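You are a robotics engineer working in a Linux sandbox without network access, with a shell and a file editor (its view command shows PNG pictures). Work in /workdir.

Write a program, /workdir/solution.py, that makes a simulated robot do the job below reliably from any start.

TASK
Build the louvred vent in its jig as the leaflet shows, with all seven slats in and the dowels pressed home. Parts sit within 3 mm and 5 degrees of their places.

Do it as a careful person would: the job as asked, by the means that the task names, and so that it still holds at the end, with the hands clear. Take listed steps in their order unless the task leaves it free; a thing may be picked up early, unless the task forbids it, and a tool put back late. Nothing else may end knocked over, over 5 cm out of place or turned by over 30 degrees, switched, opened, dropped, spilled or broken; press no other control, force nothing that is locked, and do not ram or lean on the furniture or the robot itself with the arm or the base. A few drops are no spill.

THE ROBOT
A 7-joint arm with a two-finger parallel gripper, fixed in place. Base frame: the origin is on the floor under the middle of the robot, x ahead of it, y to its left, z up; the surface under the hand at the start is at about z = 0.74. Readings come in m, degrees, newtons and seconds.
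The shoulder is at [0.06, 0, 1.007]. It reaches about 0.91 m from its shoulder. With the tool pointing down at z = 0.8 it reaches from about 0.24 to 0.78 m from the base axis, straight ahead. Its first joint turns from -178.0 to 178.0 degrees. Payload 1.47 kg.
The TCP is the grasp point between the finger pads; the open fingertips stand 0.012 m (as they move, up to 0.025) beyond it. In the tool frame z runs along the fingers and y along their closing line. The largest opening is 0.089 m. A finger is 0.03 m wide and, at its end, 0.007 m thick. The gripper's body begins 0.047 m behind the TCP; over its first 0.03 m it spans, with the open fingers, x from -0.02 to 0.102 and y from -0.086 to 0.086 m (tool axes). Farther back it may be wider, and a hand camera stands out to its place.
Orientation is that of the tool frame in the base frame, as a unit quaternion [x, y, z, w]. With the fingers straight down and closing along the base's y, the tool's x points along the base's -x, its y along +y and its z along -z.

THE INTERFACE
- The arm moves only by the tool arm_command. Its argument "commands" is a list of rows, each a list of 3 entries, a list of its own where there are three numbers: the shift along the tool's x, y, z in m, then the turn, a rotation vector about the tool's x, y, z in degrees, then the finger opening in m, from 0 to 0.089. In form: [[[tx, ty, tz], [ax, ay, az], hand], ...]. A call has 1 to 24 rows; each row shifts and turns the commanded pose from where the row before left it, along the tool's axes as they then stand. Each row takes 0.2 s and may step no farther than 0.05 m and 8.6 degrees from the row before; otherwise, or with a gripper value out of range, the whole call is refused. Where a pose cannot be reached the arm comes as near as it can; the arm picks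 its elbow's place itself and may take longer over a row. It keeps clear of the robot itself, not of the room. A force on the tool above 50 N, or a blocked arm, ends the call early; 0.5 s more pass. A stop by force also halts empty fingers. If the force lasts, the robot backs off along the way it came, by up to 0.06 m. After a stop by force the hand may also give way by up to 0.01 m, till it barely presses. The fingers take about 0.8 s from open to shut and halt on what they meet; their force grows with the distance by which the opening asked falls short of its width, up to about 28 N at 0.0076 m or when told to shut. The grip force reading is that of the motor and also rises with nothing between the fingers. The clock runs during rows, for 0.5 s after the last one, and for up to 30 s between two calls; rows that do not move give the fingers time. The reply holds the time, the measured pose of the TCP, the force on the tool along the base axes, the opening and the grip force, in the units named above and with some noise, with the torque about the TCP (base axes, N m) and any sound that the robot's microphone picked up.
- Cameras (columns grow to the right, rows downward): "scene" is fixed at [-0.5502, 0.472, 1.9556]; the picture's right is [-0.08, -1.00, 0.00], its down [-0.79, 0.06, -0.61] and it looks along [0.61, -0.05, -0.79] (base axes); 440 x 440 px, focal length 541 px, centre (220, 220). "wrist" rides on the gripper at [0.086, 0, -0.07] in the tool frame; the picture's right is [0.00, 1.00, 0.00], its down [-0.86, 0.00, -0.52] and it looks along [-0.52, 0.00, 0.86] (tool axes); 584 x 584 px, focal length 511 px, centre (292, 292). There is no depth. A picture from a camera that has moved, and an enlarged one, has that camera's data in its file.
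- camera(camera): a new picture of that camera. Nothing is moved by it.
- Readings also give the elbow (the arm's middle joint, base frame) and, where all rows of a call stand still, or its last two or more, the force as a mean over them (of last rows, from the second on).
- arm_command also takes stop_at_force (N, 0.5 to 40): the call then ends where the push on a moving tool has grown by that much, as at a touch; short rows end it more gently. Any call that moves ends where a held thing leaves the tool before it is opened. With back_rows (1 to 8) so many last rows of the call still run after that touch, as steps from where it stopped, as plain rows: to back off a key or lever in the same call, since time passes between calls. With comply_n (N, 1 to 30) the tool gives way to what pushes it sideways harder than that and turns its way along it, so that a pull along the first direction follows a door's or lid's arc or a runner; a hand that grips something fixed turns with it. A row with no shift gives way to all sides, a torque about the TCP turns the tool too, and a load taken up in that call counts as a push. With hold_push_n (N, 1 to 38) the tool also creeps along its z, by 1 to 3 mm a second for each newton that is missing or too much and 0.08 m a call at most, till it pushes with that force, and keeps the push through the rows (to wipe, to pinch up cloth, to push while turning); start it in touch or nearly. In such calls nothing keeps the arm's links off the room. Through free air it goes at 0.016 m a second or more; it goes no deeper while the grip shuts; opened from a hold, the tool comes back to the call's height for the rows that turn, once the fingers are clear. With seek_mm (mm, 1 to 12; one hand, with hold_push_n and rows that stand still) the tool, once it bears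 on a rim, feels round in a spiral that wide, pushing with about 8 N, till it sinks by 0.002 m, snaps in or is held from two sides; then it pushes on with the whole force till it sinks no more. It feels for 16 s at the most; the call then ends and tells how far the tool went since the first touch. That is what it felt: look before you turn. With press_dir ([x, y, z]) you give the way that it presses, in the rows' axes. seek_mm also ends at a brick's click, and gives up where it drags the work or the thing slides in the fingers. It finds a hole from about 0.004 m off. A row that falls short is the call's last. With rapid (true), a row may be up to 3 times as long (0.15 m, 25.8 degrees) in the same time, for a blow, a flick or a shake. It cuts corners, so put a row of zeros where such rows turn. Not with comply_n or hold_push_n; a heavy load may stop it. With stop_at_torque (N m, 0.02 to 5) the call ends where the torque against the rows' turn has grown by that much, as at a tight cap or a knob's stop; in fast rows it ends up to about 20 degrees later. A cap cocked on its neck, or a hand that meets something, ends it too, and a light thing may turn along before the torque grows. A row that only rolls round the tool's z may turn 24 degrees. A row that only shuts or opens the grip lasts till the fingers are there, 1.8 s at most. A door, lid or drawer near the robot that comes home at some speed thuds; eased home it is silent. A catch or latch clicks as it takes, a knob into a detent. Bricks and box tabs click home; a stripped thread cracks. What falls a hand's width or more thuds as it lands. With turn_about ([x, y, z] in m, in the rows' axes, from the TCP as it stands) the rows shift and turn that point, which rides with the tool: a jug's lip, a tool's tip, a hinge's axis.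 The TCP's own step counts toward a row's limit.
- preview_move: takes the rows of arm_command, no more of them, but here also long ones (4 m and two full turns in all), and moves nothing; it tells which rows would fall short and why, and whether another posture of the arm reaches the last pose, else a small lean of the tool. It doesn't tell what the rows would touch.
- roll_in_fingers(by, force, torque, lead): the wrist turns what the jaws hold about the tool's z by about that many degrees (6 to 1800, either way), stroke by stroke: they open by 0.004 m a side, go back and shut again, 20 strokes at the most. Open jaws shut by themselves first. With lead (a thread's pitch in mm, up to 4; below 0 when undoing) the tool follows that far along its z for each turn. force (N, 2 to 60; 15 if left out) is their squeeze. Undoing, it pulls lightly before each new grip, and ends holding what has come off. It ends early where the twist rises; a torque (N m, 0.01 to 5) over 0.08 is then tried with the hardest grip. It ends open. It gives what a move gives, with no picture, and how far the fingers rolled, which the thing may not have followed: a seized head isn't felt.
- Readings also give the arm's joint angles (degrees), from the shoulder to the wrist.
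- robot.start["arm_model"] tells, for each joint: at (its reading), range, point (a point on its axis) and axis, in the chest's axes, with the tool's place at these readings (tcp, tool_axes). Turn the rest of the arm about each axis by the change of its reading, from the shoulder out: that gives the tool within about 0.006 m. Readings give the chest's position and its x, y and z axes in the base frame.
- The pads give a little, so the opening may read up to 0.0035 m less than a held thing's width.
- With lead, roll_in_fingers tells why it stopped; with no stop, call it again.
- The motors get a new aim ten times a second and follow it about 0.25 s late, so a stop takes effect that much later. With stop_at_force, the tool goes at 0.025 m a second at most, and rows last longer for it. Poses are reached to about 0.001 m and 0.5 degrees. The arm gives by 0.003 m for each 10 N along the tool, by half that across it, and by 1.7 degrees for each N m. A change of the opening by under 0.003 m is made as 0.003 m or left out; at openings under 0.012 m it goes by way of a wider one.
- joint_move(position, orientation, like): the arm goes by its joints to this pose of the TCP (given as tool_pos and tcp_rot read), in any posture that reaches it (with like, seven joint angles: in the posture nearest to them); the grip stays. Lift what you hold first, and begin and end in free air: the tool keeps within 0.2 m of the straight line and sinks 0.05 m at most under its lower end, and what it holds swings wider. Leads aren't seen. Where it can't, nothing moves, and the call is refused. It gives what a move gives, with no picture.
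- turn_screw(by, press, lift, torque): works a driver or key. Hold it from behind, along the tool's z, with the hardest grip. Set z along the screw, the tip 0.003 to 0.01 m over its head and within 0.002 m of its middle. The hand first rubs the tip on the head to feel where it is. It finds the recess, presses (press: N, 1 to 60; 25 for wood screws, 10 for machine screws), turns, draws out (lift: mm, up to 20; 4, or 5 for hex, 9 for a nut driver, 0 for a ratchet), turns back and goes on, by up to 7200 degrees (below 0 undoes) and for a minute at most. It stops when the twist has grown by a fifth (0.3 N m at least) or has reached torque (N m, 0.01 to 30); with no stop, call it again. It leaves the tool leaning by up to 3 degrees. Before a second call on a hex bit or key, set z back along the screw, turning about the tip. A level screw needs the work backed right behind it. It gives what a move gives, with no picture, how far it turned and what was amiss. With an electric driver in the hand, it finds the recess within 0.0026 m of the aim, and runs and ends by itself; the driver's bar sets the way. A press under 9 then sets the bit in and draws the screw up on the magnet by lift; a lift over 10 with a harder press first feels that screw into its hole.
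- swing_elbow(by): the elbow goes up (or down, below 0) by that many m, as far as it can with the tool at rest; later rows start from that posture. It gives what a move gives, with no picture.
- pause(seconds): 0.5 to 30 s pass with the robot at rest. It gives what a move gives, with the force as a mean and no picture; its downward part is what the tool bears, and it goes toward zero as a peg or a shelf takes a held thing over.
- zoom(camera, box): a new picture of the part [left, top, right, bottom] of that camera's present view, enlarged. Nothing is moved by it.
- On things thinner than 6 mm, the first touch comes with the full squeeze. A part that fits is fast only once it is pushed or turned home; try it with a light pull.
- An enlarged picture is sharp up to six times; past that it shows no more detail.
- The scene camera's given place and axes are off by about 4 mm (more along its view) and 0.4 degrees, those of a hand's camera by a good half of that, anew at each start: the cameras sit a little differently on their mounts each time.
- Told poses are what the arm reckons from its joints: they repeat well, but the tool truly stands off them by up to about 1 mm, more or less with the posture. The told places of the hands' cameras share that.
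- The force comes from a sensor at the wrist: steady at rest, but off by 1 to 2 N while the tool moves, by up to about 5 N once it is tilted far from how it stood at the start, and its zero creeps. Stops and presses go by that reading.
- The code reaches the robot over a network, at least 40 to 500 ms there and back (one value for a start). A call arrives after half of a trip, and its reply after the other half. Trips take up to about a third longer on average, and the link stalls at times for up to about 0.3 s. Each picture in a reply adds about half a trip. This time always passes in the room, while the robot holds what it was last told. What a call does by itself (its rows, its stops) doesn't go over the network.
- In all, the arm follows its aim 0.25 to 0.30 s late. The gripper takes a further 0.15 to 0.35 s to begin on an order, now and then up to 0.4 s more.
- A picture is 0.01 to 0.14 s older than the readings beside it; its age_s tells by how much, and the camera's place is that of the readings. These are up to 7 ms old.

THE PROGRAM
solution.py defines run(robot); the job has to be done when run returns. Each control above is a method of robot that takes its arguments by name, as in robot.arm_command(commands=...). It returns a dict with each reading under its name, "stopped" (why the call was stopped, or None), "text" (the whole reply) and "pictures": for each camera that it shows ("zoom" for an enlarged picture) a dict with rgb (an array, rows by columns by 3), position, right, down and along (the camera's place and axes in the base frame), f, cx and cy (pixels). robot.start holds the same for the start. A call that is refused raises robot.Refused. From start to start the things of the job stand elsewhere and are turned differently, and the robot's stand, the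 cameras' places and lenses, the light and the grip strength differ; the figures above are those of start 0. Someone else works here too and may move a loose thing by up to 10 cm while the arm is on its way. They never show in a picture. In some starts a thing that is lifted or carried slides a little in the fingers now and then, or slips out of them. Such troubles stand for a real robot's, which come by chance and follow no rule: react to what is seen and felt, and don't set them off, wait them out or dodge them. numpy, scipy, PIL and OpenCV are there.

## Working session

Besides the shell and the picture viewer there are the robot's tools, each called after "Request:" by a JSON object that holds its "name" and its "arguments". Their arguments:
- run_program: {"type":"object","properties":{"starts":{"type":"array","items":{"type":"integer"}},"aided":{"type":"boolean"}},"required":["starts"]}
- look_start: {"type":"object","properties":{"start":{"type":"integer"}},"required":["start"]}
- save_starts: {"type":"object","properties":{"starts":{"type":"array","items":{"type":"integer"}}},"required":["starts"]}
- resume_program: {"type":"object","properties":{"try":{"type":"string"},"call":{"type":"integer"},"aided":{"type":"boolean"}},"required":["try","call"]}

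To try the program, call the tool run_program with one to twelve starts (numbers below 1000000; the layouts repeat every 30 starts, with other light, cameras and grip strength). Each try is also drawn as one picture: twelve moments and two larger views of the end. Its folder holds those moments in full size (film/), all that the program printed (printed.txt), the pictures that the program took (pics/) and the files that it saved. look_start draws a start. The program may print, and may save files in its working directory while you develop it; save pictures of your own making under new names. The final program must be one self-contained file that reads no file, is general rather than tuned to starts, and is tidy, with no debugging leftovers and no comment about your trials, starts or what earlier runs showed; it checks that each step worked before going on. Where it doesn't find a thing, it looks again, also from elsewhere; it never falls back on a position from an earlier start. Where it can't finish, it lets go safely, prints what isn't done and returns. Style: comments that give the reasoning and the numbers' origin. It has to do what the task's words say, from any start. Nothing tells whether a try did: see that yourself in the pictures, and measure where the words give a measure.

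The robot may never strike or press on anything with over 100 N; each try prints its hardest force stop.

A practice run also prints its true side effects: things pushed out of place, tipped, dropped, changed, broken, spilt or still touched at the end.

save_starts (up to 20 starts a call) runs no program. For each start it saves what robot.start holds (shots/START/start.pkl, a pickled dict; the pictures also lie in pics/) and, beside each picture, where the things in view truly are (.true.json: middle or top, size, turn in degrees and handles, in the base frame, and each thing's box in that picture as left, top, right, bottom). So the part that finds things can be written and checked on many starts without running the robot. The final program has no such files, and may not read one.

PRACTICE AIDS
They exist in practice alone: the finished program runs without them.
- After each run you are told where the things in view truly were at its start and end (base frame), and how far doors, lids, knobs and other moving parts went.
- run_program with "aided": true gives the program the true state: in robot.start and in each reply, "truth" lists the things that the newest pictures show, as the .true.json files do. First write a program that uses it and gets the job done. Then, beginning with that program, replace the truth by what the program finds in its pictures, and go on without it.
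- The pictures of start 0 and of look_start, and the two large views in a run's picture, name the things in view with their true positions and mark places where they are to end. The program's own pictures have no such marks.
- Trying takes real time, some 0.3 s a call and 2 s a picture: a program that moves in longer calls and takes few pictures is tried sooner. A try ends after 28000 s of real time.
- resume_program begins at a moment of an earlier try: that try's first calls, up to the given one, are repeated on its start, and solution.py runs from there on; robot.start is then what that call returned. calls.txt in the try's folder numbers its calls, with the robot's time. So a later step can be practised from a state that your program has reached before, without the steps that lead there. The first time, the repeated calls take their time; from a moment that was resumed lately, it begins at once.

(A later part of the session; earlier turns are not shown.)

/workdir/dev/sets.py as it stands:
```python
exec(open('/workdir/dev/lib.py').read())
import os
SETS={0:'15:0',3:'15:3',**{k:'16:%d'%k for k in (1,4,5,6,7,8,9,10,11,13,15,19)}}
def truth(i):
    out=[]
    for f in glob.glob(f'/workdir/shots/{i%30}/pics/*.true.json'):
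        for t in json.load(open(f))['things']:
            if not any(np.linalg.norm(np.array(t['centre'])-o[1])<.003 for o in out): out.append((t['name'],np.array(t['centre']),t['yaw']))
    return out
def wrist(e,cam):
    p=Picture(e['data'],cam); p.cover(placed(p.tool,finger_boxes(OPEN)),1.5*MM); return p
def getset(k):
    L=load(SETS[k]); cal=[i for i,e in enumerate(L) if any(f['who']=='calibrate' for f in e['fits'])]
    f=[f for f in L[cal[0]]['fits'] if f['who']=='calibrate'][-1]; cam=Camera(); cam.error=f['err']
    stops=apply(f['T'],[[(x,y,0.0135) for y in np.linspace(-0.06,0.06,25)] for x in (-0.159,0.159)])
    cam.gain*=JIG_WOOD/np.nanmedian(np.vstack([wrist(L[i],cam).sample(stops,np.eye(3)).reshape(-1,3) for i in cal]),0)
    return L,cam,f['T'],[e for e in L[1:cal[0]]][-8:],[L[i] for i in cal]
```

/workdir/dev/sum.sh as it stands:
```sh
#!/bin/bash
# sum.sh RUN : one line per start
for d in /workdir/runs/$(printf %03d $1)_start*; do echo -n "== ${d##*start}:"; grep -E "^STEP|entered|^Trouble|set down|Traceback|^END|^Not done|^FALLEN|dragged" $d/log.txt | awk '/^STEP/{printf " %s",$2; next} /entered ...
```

```bash
cd /workdir; grep -h " at \[" runs/0{21,23,25,26,27,28}_start*/log.txt | sed -E 's/.* q \[ *([^]]*)\].*/\1/' | awk '{a=$1<0?-$1:$1; if(a>92) print}' | sort -n | uniq | awk '{print}' | column -c 200 | head -40; grep -h "body" runs/*/log.txt | cut -c1-330 | head
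```

```text
    TEXT 549  [-0.0309, 0.147, 1.2488] | out of reach, approached as far as the arm can: row 1 (row 1: the arm would meet the robot's body; short by 0.011 m and 5.0 degrees) | joints allow a turn about the tool's z of: [20.0, -10.0] | chest position: [-0.0002, -0.0001, 1.0071] | chest axes: [[1.0, 0.0, 0.0], [0.0, 1.0, 0.0], [0.
    call 105 t 326.4 F [-0.1, -0.1, -0.1] M [0.07, -0.03, -0.02] w 0.0888 stopped in row 20: the arm was blocked (arm near the robot's body); th
    TEXT 105  [-0.0161, 0.2621, 1.1272] | joints allow a turn about the tool's z of: [0.0, -180.0] | chest position: [0.0001, 0.0001, 1.007] | chest axes: [[1.0, 0.0, 0.0], [0.0, 1.0, 0.0], [0.0, 0.0, 1.0]] | stops so far: 1 | stopped in row 20: the arm was blocked (arm near the robot's body); the commanded pose is now the measu
Trouble: a move was stopped: stopped in row 20: the arm was blocked (arm near the robot's body); the commanded pose is now the measured one.
    call 133 t 386.4 F [-0.5, -0.3, -0.2] M [0.04, -0.06, -0.01] w 0.0888 stopped in row 18: the arm was blocked (arm near the robot's body); th
    TEXT 133  [0.0029, 0.1721, 1.2429] | joints allow a turn about the tool's z of: [10.0, -190.0] | chest position: [-0.0, 0.0001, 1.007] | chest axes: [[1.0, 0.0001, 0.0001], [-0.0001, 1.0, 0.0], [-0.0001, 0.0, 1.0]] | stops so far: 2 | stopped in row 18: the arm was blocked (arm near the robot's body); the commanded pose is n
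Trouble: a move was stopped: stopped in row 18: the arm was blocked (arm near the robot's body); the commanded pose is now the measured one.bash: column: command not found
```

```bash
cd /workdir; dev/sum.sh 27; dev/sum.sh 23; cat dev/f1.py
```

```text
== 0: 0[DROPPED.]F 0[left jamb is not where it was.]F 0d[a move was stopped: stopped in row 21: the force on the tool]F 0 1[DROPPED.]F 1[Traceback (most recent call last):]
== 11: 0[DROPPED.]FFF 0d 1[DROPPED.] 1[part slipped out of the fingers.]F 1 2[DROPPED.]F 2 3[DROPPED.]FF 3dx[a pose is out of reach.][a pose is out of reach.]FF 3ddddd[no grip takes a end rail to its place.]F 3ddFgdFFFg[no grip takes a end rail to its place.]F 3dFgdFFFgd[no grip takes a end rail to its place.]F 3FgdFFFgdFg[no grip takes a end rail to its place.][Not done far rail] END 2491.7
== 4: 0[DROPPED.]F 0 1[DROPPED.]F 1d[a move was stopped: stopped in row 24: the force on the tool]F 1xxxxxxxx[right jamb does not go in.]d 1 2[DROPPED.] 2 3[DROPPED.] 3 4[DROPPED.]F 4d[part slipped out of the fingers.]F 4d[slat is not where it was.]FF 4[slat is not where it was.]F 4[slat is not where it was.]F 4[slat is not where it was.]FF 4[slat is not where it was.][Not done slat 1] END 1759.2
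== 6: 0[DROPPED.]F 0dd[a move was stopped: stopped in row 20: the arm was blocked (][a move was stopped: stopped in row 18: the arm was blocked (]F 0[Traceback (most recent call last):]
== 0: 0 1 2 3 4 5 6 7 8 9 10 11 12 13d 14d[Not done 14] END 1300.6
== 11: 0 1 2 3 4dddd[Not done 4] END 494.6
== 13: 0 1 2 3 4 5 6 7 8 9 10 11 12 13d 14d 15 16d END 1005.4
== 14: 0 1 2 3 4 5 6 7 8 9 10 11 12 13 14d 15 16 END 903.9
== 15: 0 1 2 3 4dddd[Not done 4] END 569.4
== 19: 0 1 2 3 4 5 6 7 8 9 10 11 12d 13d 14d 15 16d END 1084.1
== 2: 0[Not done 0] END 372.3
== 3: 0 1[Not done 1] END 479.9
== 4: 0 1 2 3 4 5 6 7 8 9 10 11 12 13 14d 15 16 END 1171.1
== 5: 0 1 2 3 4 5 6 7 8 9 10 11 12d 13d 14d 15 16 END 1131.9
== 6: 0 1 2 3 4 5 6 7 8 9 10 11 12 13 14d 15 16 END 1017.8
== 9: 0 1[Not done 1] END 335.4
exec(open('/workdir/dev/sets.py').read())
def builder(run,state):
    d=pickle.load(open(rundir(run)+'/state%s.pkl'%state,'rb'))
    class R: start={**d['model'],'tcp_rot':[0,1,0,0],'tool_pos':[.3,0,1]}
    b=Builder(R()); K={k.name:k for k in KINDS}; th=lambda t:Thing(K[t[0]],*t[1:])
    b.camera.error,b.level,b.jig,b.leaflet=d['err'],d['level'],d['jig'],d['leaflet']; b.loose=[th(t) for t in d['loose']]; b.built={n:th(t) for n,t in d['built'].items()}
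    b.camera.gain=d['gain']; return b
if __name__=='__main__' and len(sys.argv)>1:
  _ls=Leftovers.search
  def _search(s,half,guesses,anywhere=True):
    r=_ls(s,half,guesses,anywhere); print('    leftovers',len(s.views),'pics cover %.2f'%r[1],None if r[0] is None else (P4(r[0]),r[0][2,:3].round(2))); return r
  Leftovers.search=_search
  ims=[]
  for run,state,idx in eval(sys.argv[1]):
    b=builder(run,state); L=load(run); pics=[wrist(L[i],b.camera) for i in idx]
    b.survey=lambda:[]; b.look_round_part=lambda k,T:[]
    t=time.time(); b.take_stock(pics); print(run,'%.1f s'%(time.time()-t),len(b.loose))
    for th in b.loose:
        if th.stray:
            print('  ',th.kind.name,P4(th.pose),th.pose[2,:3].round(2),[n for n in STEPS if STEPS[n][0] is th.kind and 'jamb' in n and b.seat(n).guides(th.pose)])
            p=min(pics,key=lambda p:np.linalg.norm(p.pixels(th.pose[:3,3])-292)); ims.append(overlay(p,[(th.kind.outline,th.pose)]))
  show(hcat(ims))
```

```bash
cd /workdir; grep -h " at \[" runs/0{21,23,25,26,27,28}_start*/log.txt | sed -E 's/.* q \[ *([^]]*)\].*/\1/' | awk '{a=$1<0?-$1:$1; if(a>92) print}' | sort -n | uniq | tr '\n' '|' | sed -E 's/ +/ /g' | cut -c1-3000; echo; grep -n -B6 -A3 "near the robot" runs/027_start6/log.txt | cut -c1-220 | head -40
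```

```text
 DW step 0 at [ 0. -0.2 20.8] felt [0. 0. 0.]| DW step 0 at [ 0. -0.3 20.9] felt [0. 0. 0.]| DW step 0 at [ 0.1 0. 21.6] felt [0. 0. 0.]| DW step 0 at [ 0.1 0.3 20.8] felt [0. 0. 0.]| DW step 0 at [ 0.1 -0.3 21.3] felt [0. 0. 0.]| DW step 0 at [ 0.2 -0.4 21.2] felt [0. 0. 0.]| DW step 0 at [ 0.2 -0.5 20.5] felt [0. 0. 0.]| DW step 0 at [ 0.3 -0.3 20.8] felt [0. 0. 0.]| DW step 0 at [ 0.3 -0.4 20.9] felt [0. 0. 0.]| DW step 0 at [ 0.4 -0.4 21. ] felt [0. 0. 0.]| DW step 0 at [ 0.5 0.3 21.2] felt [0. 0. 0.]| DW step 0 at [ 0.6 -0.2 20.8] felt [0. 0. 0.]| DW step 0 at [ 0.8 -0.3 21.1] felt [0. 0. 0.]| DW step 0 at [ 1.7 0.2 21.2] felt [0. 0. 0.]| DW step 0 at [ 1.9 0.3 21.4] felt [0. 0. 0.]| DW step 0 at [ 2.1 -0.2 21. ] felt [0. 0. 0.]| DW step 0 at [ 2.2 -0. 20.5] felt [0. 0. 0.]| DW step 0 at [ 2.3 0. 20.9] felt [0. 0. 0.]| DW step 0 at [ 2.4 0. 21. ] felt [0. 0. 0.]| DW step 0 at [ 2.4 0. 21.1] felt [0. 0. 0.]| DW step 0 at [ 2.5 0.4 21.3] felt [0. 0. 0.]| DW step 0 at [ 2.5 -0.1 20.6] felt [0. 0. 0.]| DW step 0 at [ 2.5 -0.4 20.6] felt [0. 0. 0.]| DW step 0 at [ 2.6 -0.5 20.7] felt [0. 0. 0.]| DW step 0 at [ 2.8 0.4 20.6] felt [0. 0. 0.]| DW step 0 at [ 2.8 -0.1 20.5] felt [0. 0. 0.]| DW step 0 at [ 2.9 -0.2 21.3] felt [0. 0. 0.]| DW step 0 at [ 3. 0.1 21. ] felt [0. 0. 0.]| DW step 0 at [ 3. -0.1 21. ] felt [0. 0. 0.]| DW step 0 at [ 3.1 -0.1 21.1] felt [0. 0. 0.]| DW step 0 at [ 3.2 -0.3 21.2] felt [0. 0. 0.]| DW step 0 at [ 4.7 0.7 20.3] felt [0. 0. 0.]| DW step 0 at [ 5. -0.1 20.9] felt [0. 0. 0.]| DW step 0 at [ 5. -0.2 20.3] felt [0. 0. 0.]| DW step 0 at [ 5. -0.4 20.1] felt [0. 0. 0.]| DW step 0 at [ 5.2 0.3 21.2] felt [0. 0. 0.]| DW step 0 at [ 5.2 -0. 20.4] felt [0. 0. 0.]| DW step 0 at [ 5.5 0.1 21.5] felt [0. 0. 0.]| DW step 0 at [ 5.5 -0.3 21.1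] felt [0. 0. 0.]| DW step 0 at [ 5.6 0.3 20.3] felt [0. 0. 0.]| DW step 0 at [ 5.6 -0.1 20.9] felt [0. 0. 0.]| DW step 0 at [ 5.6 -0.4 20.9] felt [0. 0. 0.]| DW step 0 at [ 5.6 -0.9 20.7] felt [0. 0. 0.]| DW step 0 at [ 5.9 0.1 20.7] felt [0. 0. 0.]| DW step 0 at [-0. 0. 21.] felt [0. 0. 0.]| DW step 0 at [-0.1 0. 21.1] felt [0. 0. 0.]| DW step 0 at [-0.1 0.1 21.1] felt [0. 0. 0.]| DW step 0 at [-0.1 0.2 20.7] felt [0. 0. 0.]| DW step 0 at [-0.1 0.2 20.9] felt [0. 0. 0.]| DW step 0 at [-0.1 -0.1 20.8] felt [0. 0. 0.]| DW step 0 at [-0.2 -0.1 20.7] felt [0. 0. 0.]| DW step 0 at [-0.2 -0.5 21. ] felt [0. 0. 0.]| DW step 0 at [-0.3 0.3 21.7] felt [0. 0. 0.]| DW step 0 at [-0.3 -0.4 21.3] felt [0. 0. 0.]| DW step 0 at [-0.3 -0.5 20.8] felt [0. 0. 0.]| DW step 0 at [-0.5 -0.3 20.8] felt [0. 0. 0.]| DW step 0 at [-0.8 -0.1 20.9] felt [0. 0. 0.]| DW step 0 at [-0.9 0.3 20.5] felt [0. 0. 0.]| DW step 0 at [-2.1 -0.2 21. ] felt [0. 0. 0.]| DW step 0 at [-2.1 -0.3 21. ] felt [0. 0. 0.]| DW step 0 at [-2.4 0.4 21.3] felt [0. 0. 0.]| DW step 0 at [-2.5 0.2 20.6] felt [0. 0. 0.]| DW step 0 at [-2.5 -0.3 21.4] felt [0. 0. 0.]| DW step 0 at [-2.5 -0.4 20.8] felt [0. 0. 0.]| DW step 0 at [-2.6 -0.2 20.6] fel

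77-    hold pic 29 True [ 1.05  0.96 -0.11 -0.01]
78-    call 102 t 288.4 F [-0.2, 0.0, -0.1] M [0.21, -0.12, 0.04] w 0.0461 stopped in row 17: the force on the tool changed by as much as was ask
79-  set down [-45.5 747.1 752.3  45. ]
80-  stage axis 1 open True 264
81-  stage axis 2 onward False 174
82-  stage axis 0 onward False 86
83:    call 105 t 326.4 F [-0.1, -0.1, -0.1] M [0.07, -0.03, -0.02] w 0.0888 stopped in row 20: the arm was blocked (arm near the robot's body); th
84:    TEXT 105  [-0.0161, 0.2621, 1.1272] | joints allow a turn about the tool's z of: [0.0, -180.0] | chest position: [0.0001, 0.0001, 1.007] | chest axes: [[1.0, 0.0, 0.0], [0.0, 1.0, 0.0], [0.0, 0.0, 1.0]] | stops so
85:Trouble: a move was stopped: stopped in row 20: the arm was blocked (arm near the robot's body); the commanded pose is now the measured one.
86-  recover call 105 w 0.0888 [-47.1 744.3 838.1 125.3]
87-    call 109 t 331.1 F [0.0, 0.0, 0.2] M [0.05, 0.01, -0.01] w 0.0888 
88-    at [ -15.7  564.7 1086.5   97.6] q [ 94  -5   4 115   0  39   0] off [-0.37 -0.36 -0.04]
--
92-    at [ 343.9  185.1 1086.5   33.1] q [ 32 -53   0 150   1  52  -1] off [-0.02 -0.25  0.05]
93-    at [ 522.6  359.3 1086.5   37.8] q [ 34  -2   4 111   0  39   0] off [ 0.03  0.35 -0.03]
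94-    at [ 713.9  174.4 1086.5   14.9] q [20 17 -6 89  3 44 -2] off [0.09 0.74 0.47]
95-    at [ 535.8    6.8 1086.5    0.8] q [  2 -23  -1 132   0  40   0] off [-0.03  0.12 -0.3 ]
96-    leftovers 8 pics cover 1.83 (array([-41.1, 745.2, 770.3,  45.1]), array([0. , 0.8, 0.6]))
97-    at [ 40.9 663.5 979.5 135.1] q [ 80  21   3 102  65  41 -98] off [ 0.1  -0.27 -0.16]
98:    call 133 t 386.4 F [-0.5, -0.3, -0.2] M [0.04, -0.06, -0.01] w 0.0888 stopped in row 18: the arm was blocked (arm near the robot's body); th
99:    TEXT 133  [0.0029, 0.1721, 1.2429] | joints allow a turn about the tool's z of: [10.0, -190.0] | chest position: [-0.0, 0.0001, 1.007] | chest axes: [[1.0, 0.0001, 0.0001], [-0.0001, 1.0, 0.0], [-0.0001, 0.0, 1.0]
100:Trouble: a move was stopped: stopped in row 18: the arm was blocked (arm near the robot's body); the commanded pose is now the measured one.
101-  recover call 133 w 0.0888 [-71.2 617.9 917.3  95.5]
102-    call 137 t 391.1 F [0.1, -0.1, -0.3] M [0.02, 0.01, -0.01] w 0.0888 
103-    at [  37.3  620.9 1086.5   92.1] q [ 91   5   1 103   0  40   0] off [ 0.38  0.39 -0.29]
```

```bash
cd /workdir; grep -h " q \[" runs/0{21,23,25,26,27}_start*/log.txt | sed -E 's/.* q \[ *([^]]*)\].*/\1/' | awk '{a=$1<0?-$1:$1; if(a>94) print}' | sort -n | uniq | tr '\n' '|' | sed -E 's/ +/ /g' | cut -c1-1800; echo; cat runs/028_start*/printed.txt | cut -c1-400 | head -20
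```

```text
95 62 0 44 0 74 -141|95 14 5 92 -2 43 1|95 18 2 87 -1 44 0|95 30 6 69 -4 50 2|96 58 1 51 -1 71 -139|96 -1 -2 111 0 39 0|96 44 1 87 -33 101 152|96 16 4 88 -2 44 1|97 63 9 43 -8 75 -121|97 44 0 87 -33 100 152|97 44 0 87 -33 101 152|97 52 0 65 -13 52 49|97 14 3 92 -1 43 0|97 14 3 92 -1 43 1|97 16 3 89 -1 44 1|98 13 1 93 -1 42 0|98 30 0 69 -1 50 0|100 0 -41 116 -6 65 107|100 8 -4 100 1 41 0|100 -2 -11 112 -1 39 1|100 14 4 138 -76 64 148|100 20 4 136 -78 64 153|100 30 -2 69 1 50 -1|100 58 3 57 -36 56 -98|100 -12 -5 123 -2 38 1|101 -4 -8 114 -1 39 1|101 14 3 138 -76 64 149|101 42 -22 81 -4 101 -25|102 1 -43 115 -6 66 106|102 61 3 52 -18 60 -114|102 14 2 138 -74 65 149|102 14 2 138 -75 64 149|102 14 3 138 -74 65 148|102 14 3 138 -76 64 149|102 14 3 139 -76 64 149|102 15 2 137 -75 64 148|103 58 2 60 -36 51 -100|103 60 2 50 -16 63 -115|103 8 -6 100 1 41 0|103 -2 -14 112 -1 39 1|104 57 1 60 -34 53 -102|104 34 20 82 -68 68 104|105 -2 -11 112 -1 39 0|110 44 -33 82 2 100 -30|111 18 2 133 -68 69 148|

[107.2  56.2  -5.3  60.6 -27.6  51.   -3.7] [-47.1 744.  838.2 125.3] {'stopped': "stopped in row 20: the arm was blocked (arm near the robot's body); the commanded pose is now the measured one", 'time_s': 326.4, 'tool_pos': [-0.0471, 0.744, 0.8382], 'tcp_rot': [0.455, 0.852, 0.247, 0.075], 'ft_force': [-0.1, -0.1, -0.1], 'torque': [0.07, -0.03, -0.02], 'width': 0.0888, 'grip_force': 0.1, 'joint a
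-10 every row is in reach
10 every row is in reach
30 every row is in reach
60 every row is in reach
-100 every row is in reach
-200 would fall short: row 1 (row 1: joint 7 at its end (1 is at the shoulder); short by 0.0 m and 15.0 degrees; another posture of the arm reaches the last pose)
(0.02, 0, 0) every row is in reach
(-0.02, 0, 0) every row is in reach
(0, 0.02, 0) every row is in reach
(0, -0.02, 0) every row is in reach
(0, 0, -0.03) every row is in reach
END call 31 t 326.4 real 244
```

```bash
cd /workdir; grep -n "^def \|^class " src/c_eyes.py src/a_head.py | tr '\n' ';' | sed 's/src\///g'; echo; sed -n '/^def fit(/,/^class Plan/p' src/c_eyes.py
```

```text
c_eyes.py:17:def shade_gain(brightness):;c_eyes.py:22:def edge_points(a, b, out, face, back, spacing):;c_eyes.py:29:def face_edges(outline, z, spacing=0.003):;c_eyes.py:36:def rectangle(x, y):;c_eyes.py:40:def hole_edges(x, y, z, radius):;c_eyes.py:45:def hull_edges(corners, spacing=0.003):;c_eyes.py:57:def crosswise(edges):;c_eyes.py:61:def balanced(edges, times):;c_eyes.py:66:def moved(T, edges):;c_eyes.py:72:class Camera:;c_eyes.py:79:class Picture:;c_eyes.py:141:def fit(edges, guess, pictures, spread, tint=WOOD, screens=(), camera_spread=None):;c_eyes.py:200:def fit_closely(edges, guess, picture, spread, tint, screens=()):;c_eyes.py:214:class Grain:;c_eyes.py:264:class Plan:;a_head.py:23:class Trouble(Exception):;a_head.py:27:class NoWay(Trouble):;a_head.py:33:def pose(rot=None, pos=(0, 0, 0)):;a_head.py:41:def shift(x=0.0, y=0.0, z=0.0):;a_head.py:45:def turn(axis, degrees):;a_head.py:49:def nudge(v):;a_head.py:54:def inv(T):;a_head.py:58:def apply(T, points):;a_head.py:62:def rotvec(T):;a_head.py:66:def apart(A, B):;a_head.py:72:def between(A, B, s):;a_head.py:78:def flat(x, y, z, heading):;a_head.py:82:def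 heading(v):;a_head.py:86:def wrap(degrees):;a_head.py:90:def raised(T, by):;a_head.py:94:def box(x, y, z):;a_head.py:100:def placed(T, boxes):;a_head.py:107:def box_outline(boxes, spacing):;a_head.py:120:def gap(points, boxes):;a_head.py:133:def first_hit(eye, rays, boxes):;
def fit(edges, guess, pictures, spread, tint=WOOD, screens=(), camera_spread=None):
    """Lay a thing's edges on the pictures.

    spread is how far the guess may be off along (m) and about (degrees) its own axes. With
    camera_spread the camera's mounting is adjusted as well. Returns the pose, the share of the
    edge points in view that lie on a clear edge, and their number.
    """
    sigma = np.r_[spread * TO_RADIANS, camera_spread * TO_RADIANS if camera_spread else np.zeros(6)]
    camera, mounting = pictures[0].camera, pictures[0].camera.error
    lever = np.linalg.norm(edges[:, 0], axis=1).max()
    reach = np.clip(2.5 * max(sigma[:3].max(), sigma[3:6].max() * lever, 2 * sigma[6:9].max()), 3 * MM, 0.03)
    draws = np.random.default_rng(0).normal(size=(1500, 12)) * (np.arange(1500) > 0)[:, None]
    x, T, scatter = np.zeros(12), guess, 1.0   # x counts in spreads
    reaches = [reach]
    while reaches[-1] > 2.5 * MM:
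        reaches.append(reaches[-1] / 2)
    for stage, reach in enumerate(reaches + reaches[-1:] * 2):
        offsets = np.linspace(-reach, reach, 41)
        slopes, pixels, drops = [], [], []
        for picture in pictures:
            point, across, pixel, drop = picture.profiles(moved(T, edges), offsets, tint, screens)
            twists = [np.c_[across @ F[:3, :3], np.cross(point - F[:3, 3], across) @ F[:3, :3]]
                      for F in (T, picture.pose)]
            slopes.append(np.c_[twists[0], -twists[1]] * sigma)
            pixels.append(pixel)
            drops.append(drop)
        slope, pixel, drop = np.vstack(slopes), np.concatenate(pixels), np.vstack(drops)
        if len(drop) < 8:
            camera.error = mounting
            return guess, 0.0, 0
        rows, step = np.arange(len(drop)), offsets[1] - offsets[0]
        change = np.zeros(12)
        if stage < len(reaches) - 1:
            # Far from the answer the nearest edge may be the wrong one, so try many poses first.
            reward = np.pad(gaussian_filter1d(np.tanh(drop / CONTRAST), 1.5), ((0, 0), (1, 1)))
            some = rows[::1 + len(rows) // 500]
            trials = draws * scatter
            at = np.clip(np.rint(trials @ slope[some].T / step).astype(int) + 21, 0, 42)
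            change = trials[np.argmax(reward[some, at].mean(1) - 0.002 * ((x + trials) ** 2).sum(1))]
            scatter /= 2
        expected = slope @ change
        near = np.maximum(reach / 5, 1.5 * pixel)
        peaks = np.pad((drop[:, 1:-1] >= drop[:, :-2]) & (drop[:, 1:-1] > drop[:, 2:]), ((0, 0), (1, 1)))
        merit = peaks * np.maximum(drop, 0) * np.exp(-0.5 * ((offsets - expected[:, None]) / near[:, None]) ** 2)
        at = np.clip(merit.argmax(1), 1, 39)
        before, top, after = (drop[rows, at + k] for k in (-1, 0, 1))
        found = offsets[at] + step * np.clip(0.5 * (after - before) / np.maximum(2 * top - before - after, 1e-6), -1, 1)
        clear = peaks[rows, at] * np.tanh(np.maximum(top, 0) / (2 * CONTRAST)) ** 2
        noise = np.maximum(0.6 * pixel, reach / 12)
        for _ in range(4):
            # Neighbours along an edge share their errors, so ten points count as one.
            weight = clear / (1 + ((found - slope @ change) / noise) ** 2) ** 2 / noise ** 2 / 10
            change = np.linalg.solve(slope.T @ (weight[:, None] * slope) + np.eye(12), slope.T @ (weight * found) - x)
        x += change
        T, camera.error = guess @ nudge(x[:6] * sigma[:6]), mounting @ nudge(x[6:] * sigma[6:])
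    on_edge = (clear > 0.1) & (np.abs(found - slope @ change) < np.maximum(1.2 * pixel, 0.5 * MM))
    return T, on_edge.mean(), int(on_edge.sum())


def fit_closely(edges, guess, picture, spread, tint, screens=()):
    """Like fit, but None unless the crosswise edges agree too; the long ones match anywhere along a thing."""
    sigma = spread * TO_RADIANS
    loosest = np.argmax(sigma * np.repeat([1, np.linalg.norm(edges[:, 0], axis=1).max()], 3))
    for off in (0, -1.5, 1.5):
        T = guess @ nudge(off * sigma * np.eye(6)[loosest])
        for _ in range(2):   # the second time the guess no longer pulls
            T, share, count = fit(edges, T, [picture], spread, tint, screens)
        _, ends_share, _ = fit(edges[crosswise(edges)], T, [picture], np.zeros(6), tint, screens)
        if share > 0.4 and count > 20 and (ends_share > 0.35 or not spread[0]):
            return T
    return None


class Grain:
    """The marks on a thing's top, noted while it lies at a known place, to know it by in later pictures."""

    def __init__(self, picture, T, half):
        x, y = np.meshgrid(*(np.arange(-h + 0.5 * MM, h - 0.5 * MM, 0.4 * MM) for h in half[:2]))
        points = np.dstack([x, y, np.full(x.shape, half[2])])
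        marks = self.marks(picture, picture.pixels(apply(T, points)))
        clear = np.abs(np.nan_to_num(marks)) > np.nanmedian(np.abs(marks))
        self.points, self.values = points[clear].astype(np.float32), marks[clear]

    @staticmethod
    @functools.lru_cache(2)
    def relief(picture):
        """The fine detail alone, which shade and colour cast leave as it is."""
        grey = np.log(picture.rgb.sum(2) + 30)
        return np.tanh((cv2.GaussianBlur(grey, (5, 5), 1.0) - cv2.GaussianBlur(grey, (11, 11), 2.5)) / 0.015)

    def marks(self, picture, pixels):
        return cv2.remap(self.relief(picture), np.clip(pixels, -9, 9999).astype(np.float32), None, cv2.INTER_LINEAR,
                         borderValue=np.nan)

    def locate(self, picture, guess, pivot):
        """Its pose, if it has at most slid along its x and z and swivelled about the pivot, and how well it matches."""
        rng, spread = np.random.default_rng(0), np.array([0.005, 0.0003, 0.009, 8])
        trials = np.vstack([rng.normal(size=(count, 4)) * [size, 1, size, size]
                            for count, size in ((6000, 1), (2000, 0.35), (500, 0.08))])
        some = rng.permutation(len(self.points))[:20000]
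        if len(some) < 100:
            return guess, 0.0
        in_view = np.isfinite(self.marks(picture, picture.pixels(apply(guess, self.points[some, None]))))[:, 0]
        some = some[in_view][:700]
        (x, y, z), values = (self.points[some] - np.float32(pivot)).T, self.values[some]
        if len(some) < 100:
            return guess, 0.0
        for scatter in (0.1, 0.07, 0.05, 0.03, 0.02, 0.01, 0):
            along, across, up, swivel = np.float32(trials * spread).T[..., None]
            c, s = np.cos(np.radians(swivel)), np.sin(np.radians(swivel))
            points = np.dstack([c * x + s * z + along, y + across, c * z - s * x + up])
            marks = self.marks(picture, picture.pixels(apply(guess @ shift(*pivot), points)))
            seen, marks = np.isfinite(marks), np.nan_to_num(marks)
            match = marks @ values / np.sqrt(((marks ** 2).sum(1) + 5) * (seen @ values ** 2 + 5))
            order = np.argsort(-match)
            trials = np.repeat(trials[order[:50]], 20, 0)
            # Half of the new trials step along differences of good ones, which follows a narrow ridge.
            trials[1::2] += rng.normal(size=(500, 4)) * scatter * np.array([1, 4, 1, 1])
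            trials[2::2] += (rng.permutation(trials) - rng.permutation(trials))[2::2] * 0.7
        along, across, up, swivel = trials[0] * spread
        return guess @ shift(*pivot) @ shift(along, 0, up) @ turn('y', swivel) @ shift(*-pivot), match[order[0]]


class Plan:
```

```bash
cd /workdir; grep -n -B12 -A8 "^Trouble: a pose is out" runs/027_start11/log.txt | cut -c1-260 | head -44; grep -n "STEP 4" -A400 runs/027_start4/log.txt | grep -v " at \[\|fit \|leftovers" | cut -c1-170 | sed -n 1,40p
```

```text
331-    fit see_frame pic 126 d [ 0.14 -0.05 -0.41  0.    0.   -0.01] share 0.96 n 109
332-    call 424 t 905.5 F [-0.2, -1.3, 4.2] M [0.24, -0.01, 0.06] w 0.018 
333-    call 425 t 909.0 F [-0.3, -0.2, 0.8] M [-0.01, -0.02, 0.01] w 0.018 stopped in row 15: the force on the tool changed by as much as was ask
334-    call 426 t 910.1 F [-0.2, -0.5, 0.5] M [-0.01, -0.03, 0.02] w 0.018 
335-    grain 0.61 [ -2.45   2.07 -19.06]
336-    close see_hold pic 127 None
337-    hold pic 127 True [ -2.45   0.     2.07 -19.06]
338-    seat error 14.5 1.2 19.0
339-  entered False aim (0, 0) drift [-0.05 -0.13 -0.41 -0.01]
340-    call 428 t 916.0 F [0.0, -0.3, -0.3] M [0.05, -0.06, 0.04] w 0.018 
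341-  backed out True
342-    TEXT 429  [0.2942, 0.1791, 1.046] | out of reach, approached as far as the arm can: row 2 (row 2: the arm is stretched; short by 0.004 m and 2.0 degrees) | joints allow a turn about the tool's z of: [50.0, -300.0] | chest position: [-0.0001, 0.0001, 1.
343:Trouble: a pose is out of reach.
344-  recover call 429 w 0.018 [632.9 272.8 884.3 -90.8]
345-    TEXT 434  [0.2919, 0.179, 1.0571] | out of reach, approached as far as the arm can: row 2 (row 2: the arm is stretched; short by 0.007 m and 0.0 degrees) | joints allow a turn about the tool's z of: [60.0, -300.0] | chest position: [-0.0001, 0.0001, 1.
346:Trouble: a pose is out of reach.
347-  recover call 434 w 0.024 [631.3 272.  895.2 -90.8]
348-    call 438 t 924.6 F [-0.3, -0.3, 0.6] M [0.08, -0.09, 0.07] w 0.024 
349-    at [ 441.   636.2 1081.3   59.1] q [59 25  0 83  0 31  0] off [-0.07  0.09 -0.11]
350-    at [ 629.1  601.4 1079.7   46.6] q [48 43 -2 62  2 25 -1] off [ 0.33  0.27 -0.26]
351-    at [ 709.8  419.7 1086.2   32.9] q [35 43 -4 49  4 58 -2] off [ 0.17  0.84 -0.07]
352-    at [ 465.   413.6 1086.2   45.6] q [ 47  -3  -2 113   0  39   0] off [0.09 0.23 0.  ]
353-    at [ 455.8  147.2 1086.2   20.4] q [ 32 -35 -10 140 -10  43   8] off [-0.05  0.25  0.04]
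354-    at [ 704.5  151.4 1086.2   13.2] q [16 13 -3 93  1 42 -1] off [-0.27  0.31  0.14]
383:STEP 4 slat 1 call 435 t 967.6 real 1036
385-    close see_part pic 123 [-0.69 -0.43  0.    0.    0.    0.13]
386-    call 440 t 985.5 F [0.3, -0.7, -0.5] M [0.14, 0.06, -0.09] w 0.0168 
387-    call 442 t 989.5 F [0.1, -0.8, -0.7] M [0.15, 0.02, -0.12] w 0.0072 
388-  picked slat grip [ -5.65   0.    36.55 169.14   0.    61.56] cost 0.8 w 0.0072
389-DROP f 0.18 [457.4 163.5 895.9 160.3]
390-Trouble: DROPPED.
391-  recover call 444 w 0.0 [457.5 164.1 895.8 160.3]
392-    call 450 t 1001.7 F [0.6, -0.8, -0.4] M [0.12, 0.09, -0.13] w 0.012 
409-FALLEN slat [(array([476.7, 145.1, 766.6, -37.4]), array([0., 1., 0.]))]
410-STOCK [('cover strip', 190, 739, 746, 47), ('cover strip', 100, 556, 746, 46), ('dowel block', 643, 98, 749, 45), ('slat', 534, 176, 772, 143), ('slat', 552, 201, 772
411:STEP 4 slat 1 call 485 t 1084.8 real 1148
412-  stage axis 2 onward False 264
413-  stage axis 0 onward False 224
415-    close see_part pic 137 [ 0.03 -0.1  -0.   -0.    0.    0.01]
416-    call 490 t 1107.0 F [0.6, -1.0, 0.0] M [0.17, 0.09, -0.04] w 0.0595 
417-    call 492 t 1111.3 F [0.9, -0.7, -0.5] M [0.14, 0.14, -0.04] w 0.0499 
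418-  picked slat grip [ -70.     19.88   -0.      0.    127.28 -127.28] cost 1.5 w 0.0499
420-    hold pic 138 True [-0.03  0.31 -0.07  0.07]
421-    call 497 t 1125.3 F [1.0, -0.7, 0.4] M [0.16, 0.16, -0.05] w 0.0499 stopped in row 14: the force on the tool changed by as much as was ask
422-  set down [187.  512.1 742.8  45. ]
423-  stage axis 1 open True 588
424-  stage axis 2 onward False 264
426-    close see_part pic 139 [ 0.55 -0.07  0.   -0.   -0.    0.35]
427-    call 504 t 1142.4 F [1.2, -0.7, 0.2] M [0.12, 0.08, -0.21] w 0.06 
428-    call 505 t 1145.2 F [1.1, -0.7, 0.4] M [0.08, 0.08, -0.2] w 0.06 stopped in row 9: the force on the tool changed by as much as was aske
429-    call 509 t 1152.2 F [1.0, -0.8, -0.6] M [0.09, 0.11, -0.21] w 0.0499 
430-  picked slat grip [   5.36   23.87   -0.    -41.77 -100.84  100.84] cost 2.0 w 0.0499
431-    call 510 t 1156.5 F [0.4, -0.1, -0.3] M [0.03, 0.06, -0.13] w 0.0301 stopped in row 17: the held thing left the tool; the commanded pose is
432-    TEXT 510  [0.2149, 0.2081, 1.1521] | joints allow a turn about the tool's z of: [290.0, -90.0] | chest position: [0.0002, -0.0001, 1.007] | chest axes: [[1.0, -0.
433-Trouble: the part slipped out of the fingers.
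434-  recover call 510 w 0.0301 [410.4 358.1 896.8 135.3]
435-    call 516 t 1165.7 F [0.9, -0.8, 0.1] M [0.12, 0.08, -0.17] w 0.056 
452-FALLEN slat [(array([381. , 343.9, 786. , -34. ]), array([0.4 , 0.92, 0.07]))]
453-STOCK [('cover strip', 190, 738, 746, 46), ('cover strip', 100, 556, 746, 46), ('dowel block', 643, 98, 749, 45), ('slat', 569, 227, 772, 143), ('slat', 534, 176, 772
454:STEP 4 slat 1 call 547 t 1238.4 real 1317
455-  stage axis 2 onward False 264
457-    close see_part pic 153 [ 0.81  0.36  1.42 -0.59  0.12 -0.  ]
458-    call 552 t 1259.4 F [1.2, -0.6, -0.2] M [0.13, 0.17, -0.05] w 0.06 
459-    call 554 t 1263.1 F [0.8, -0.6, -0.4] M [0.12, 0.11, -0.07] w 0.0499 
```

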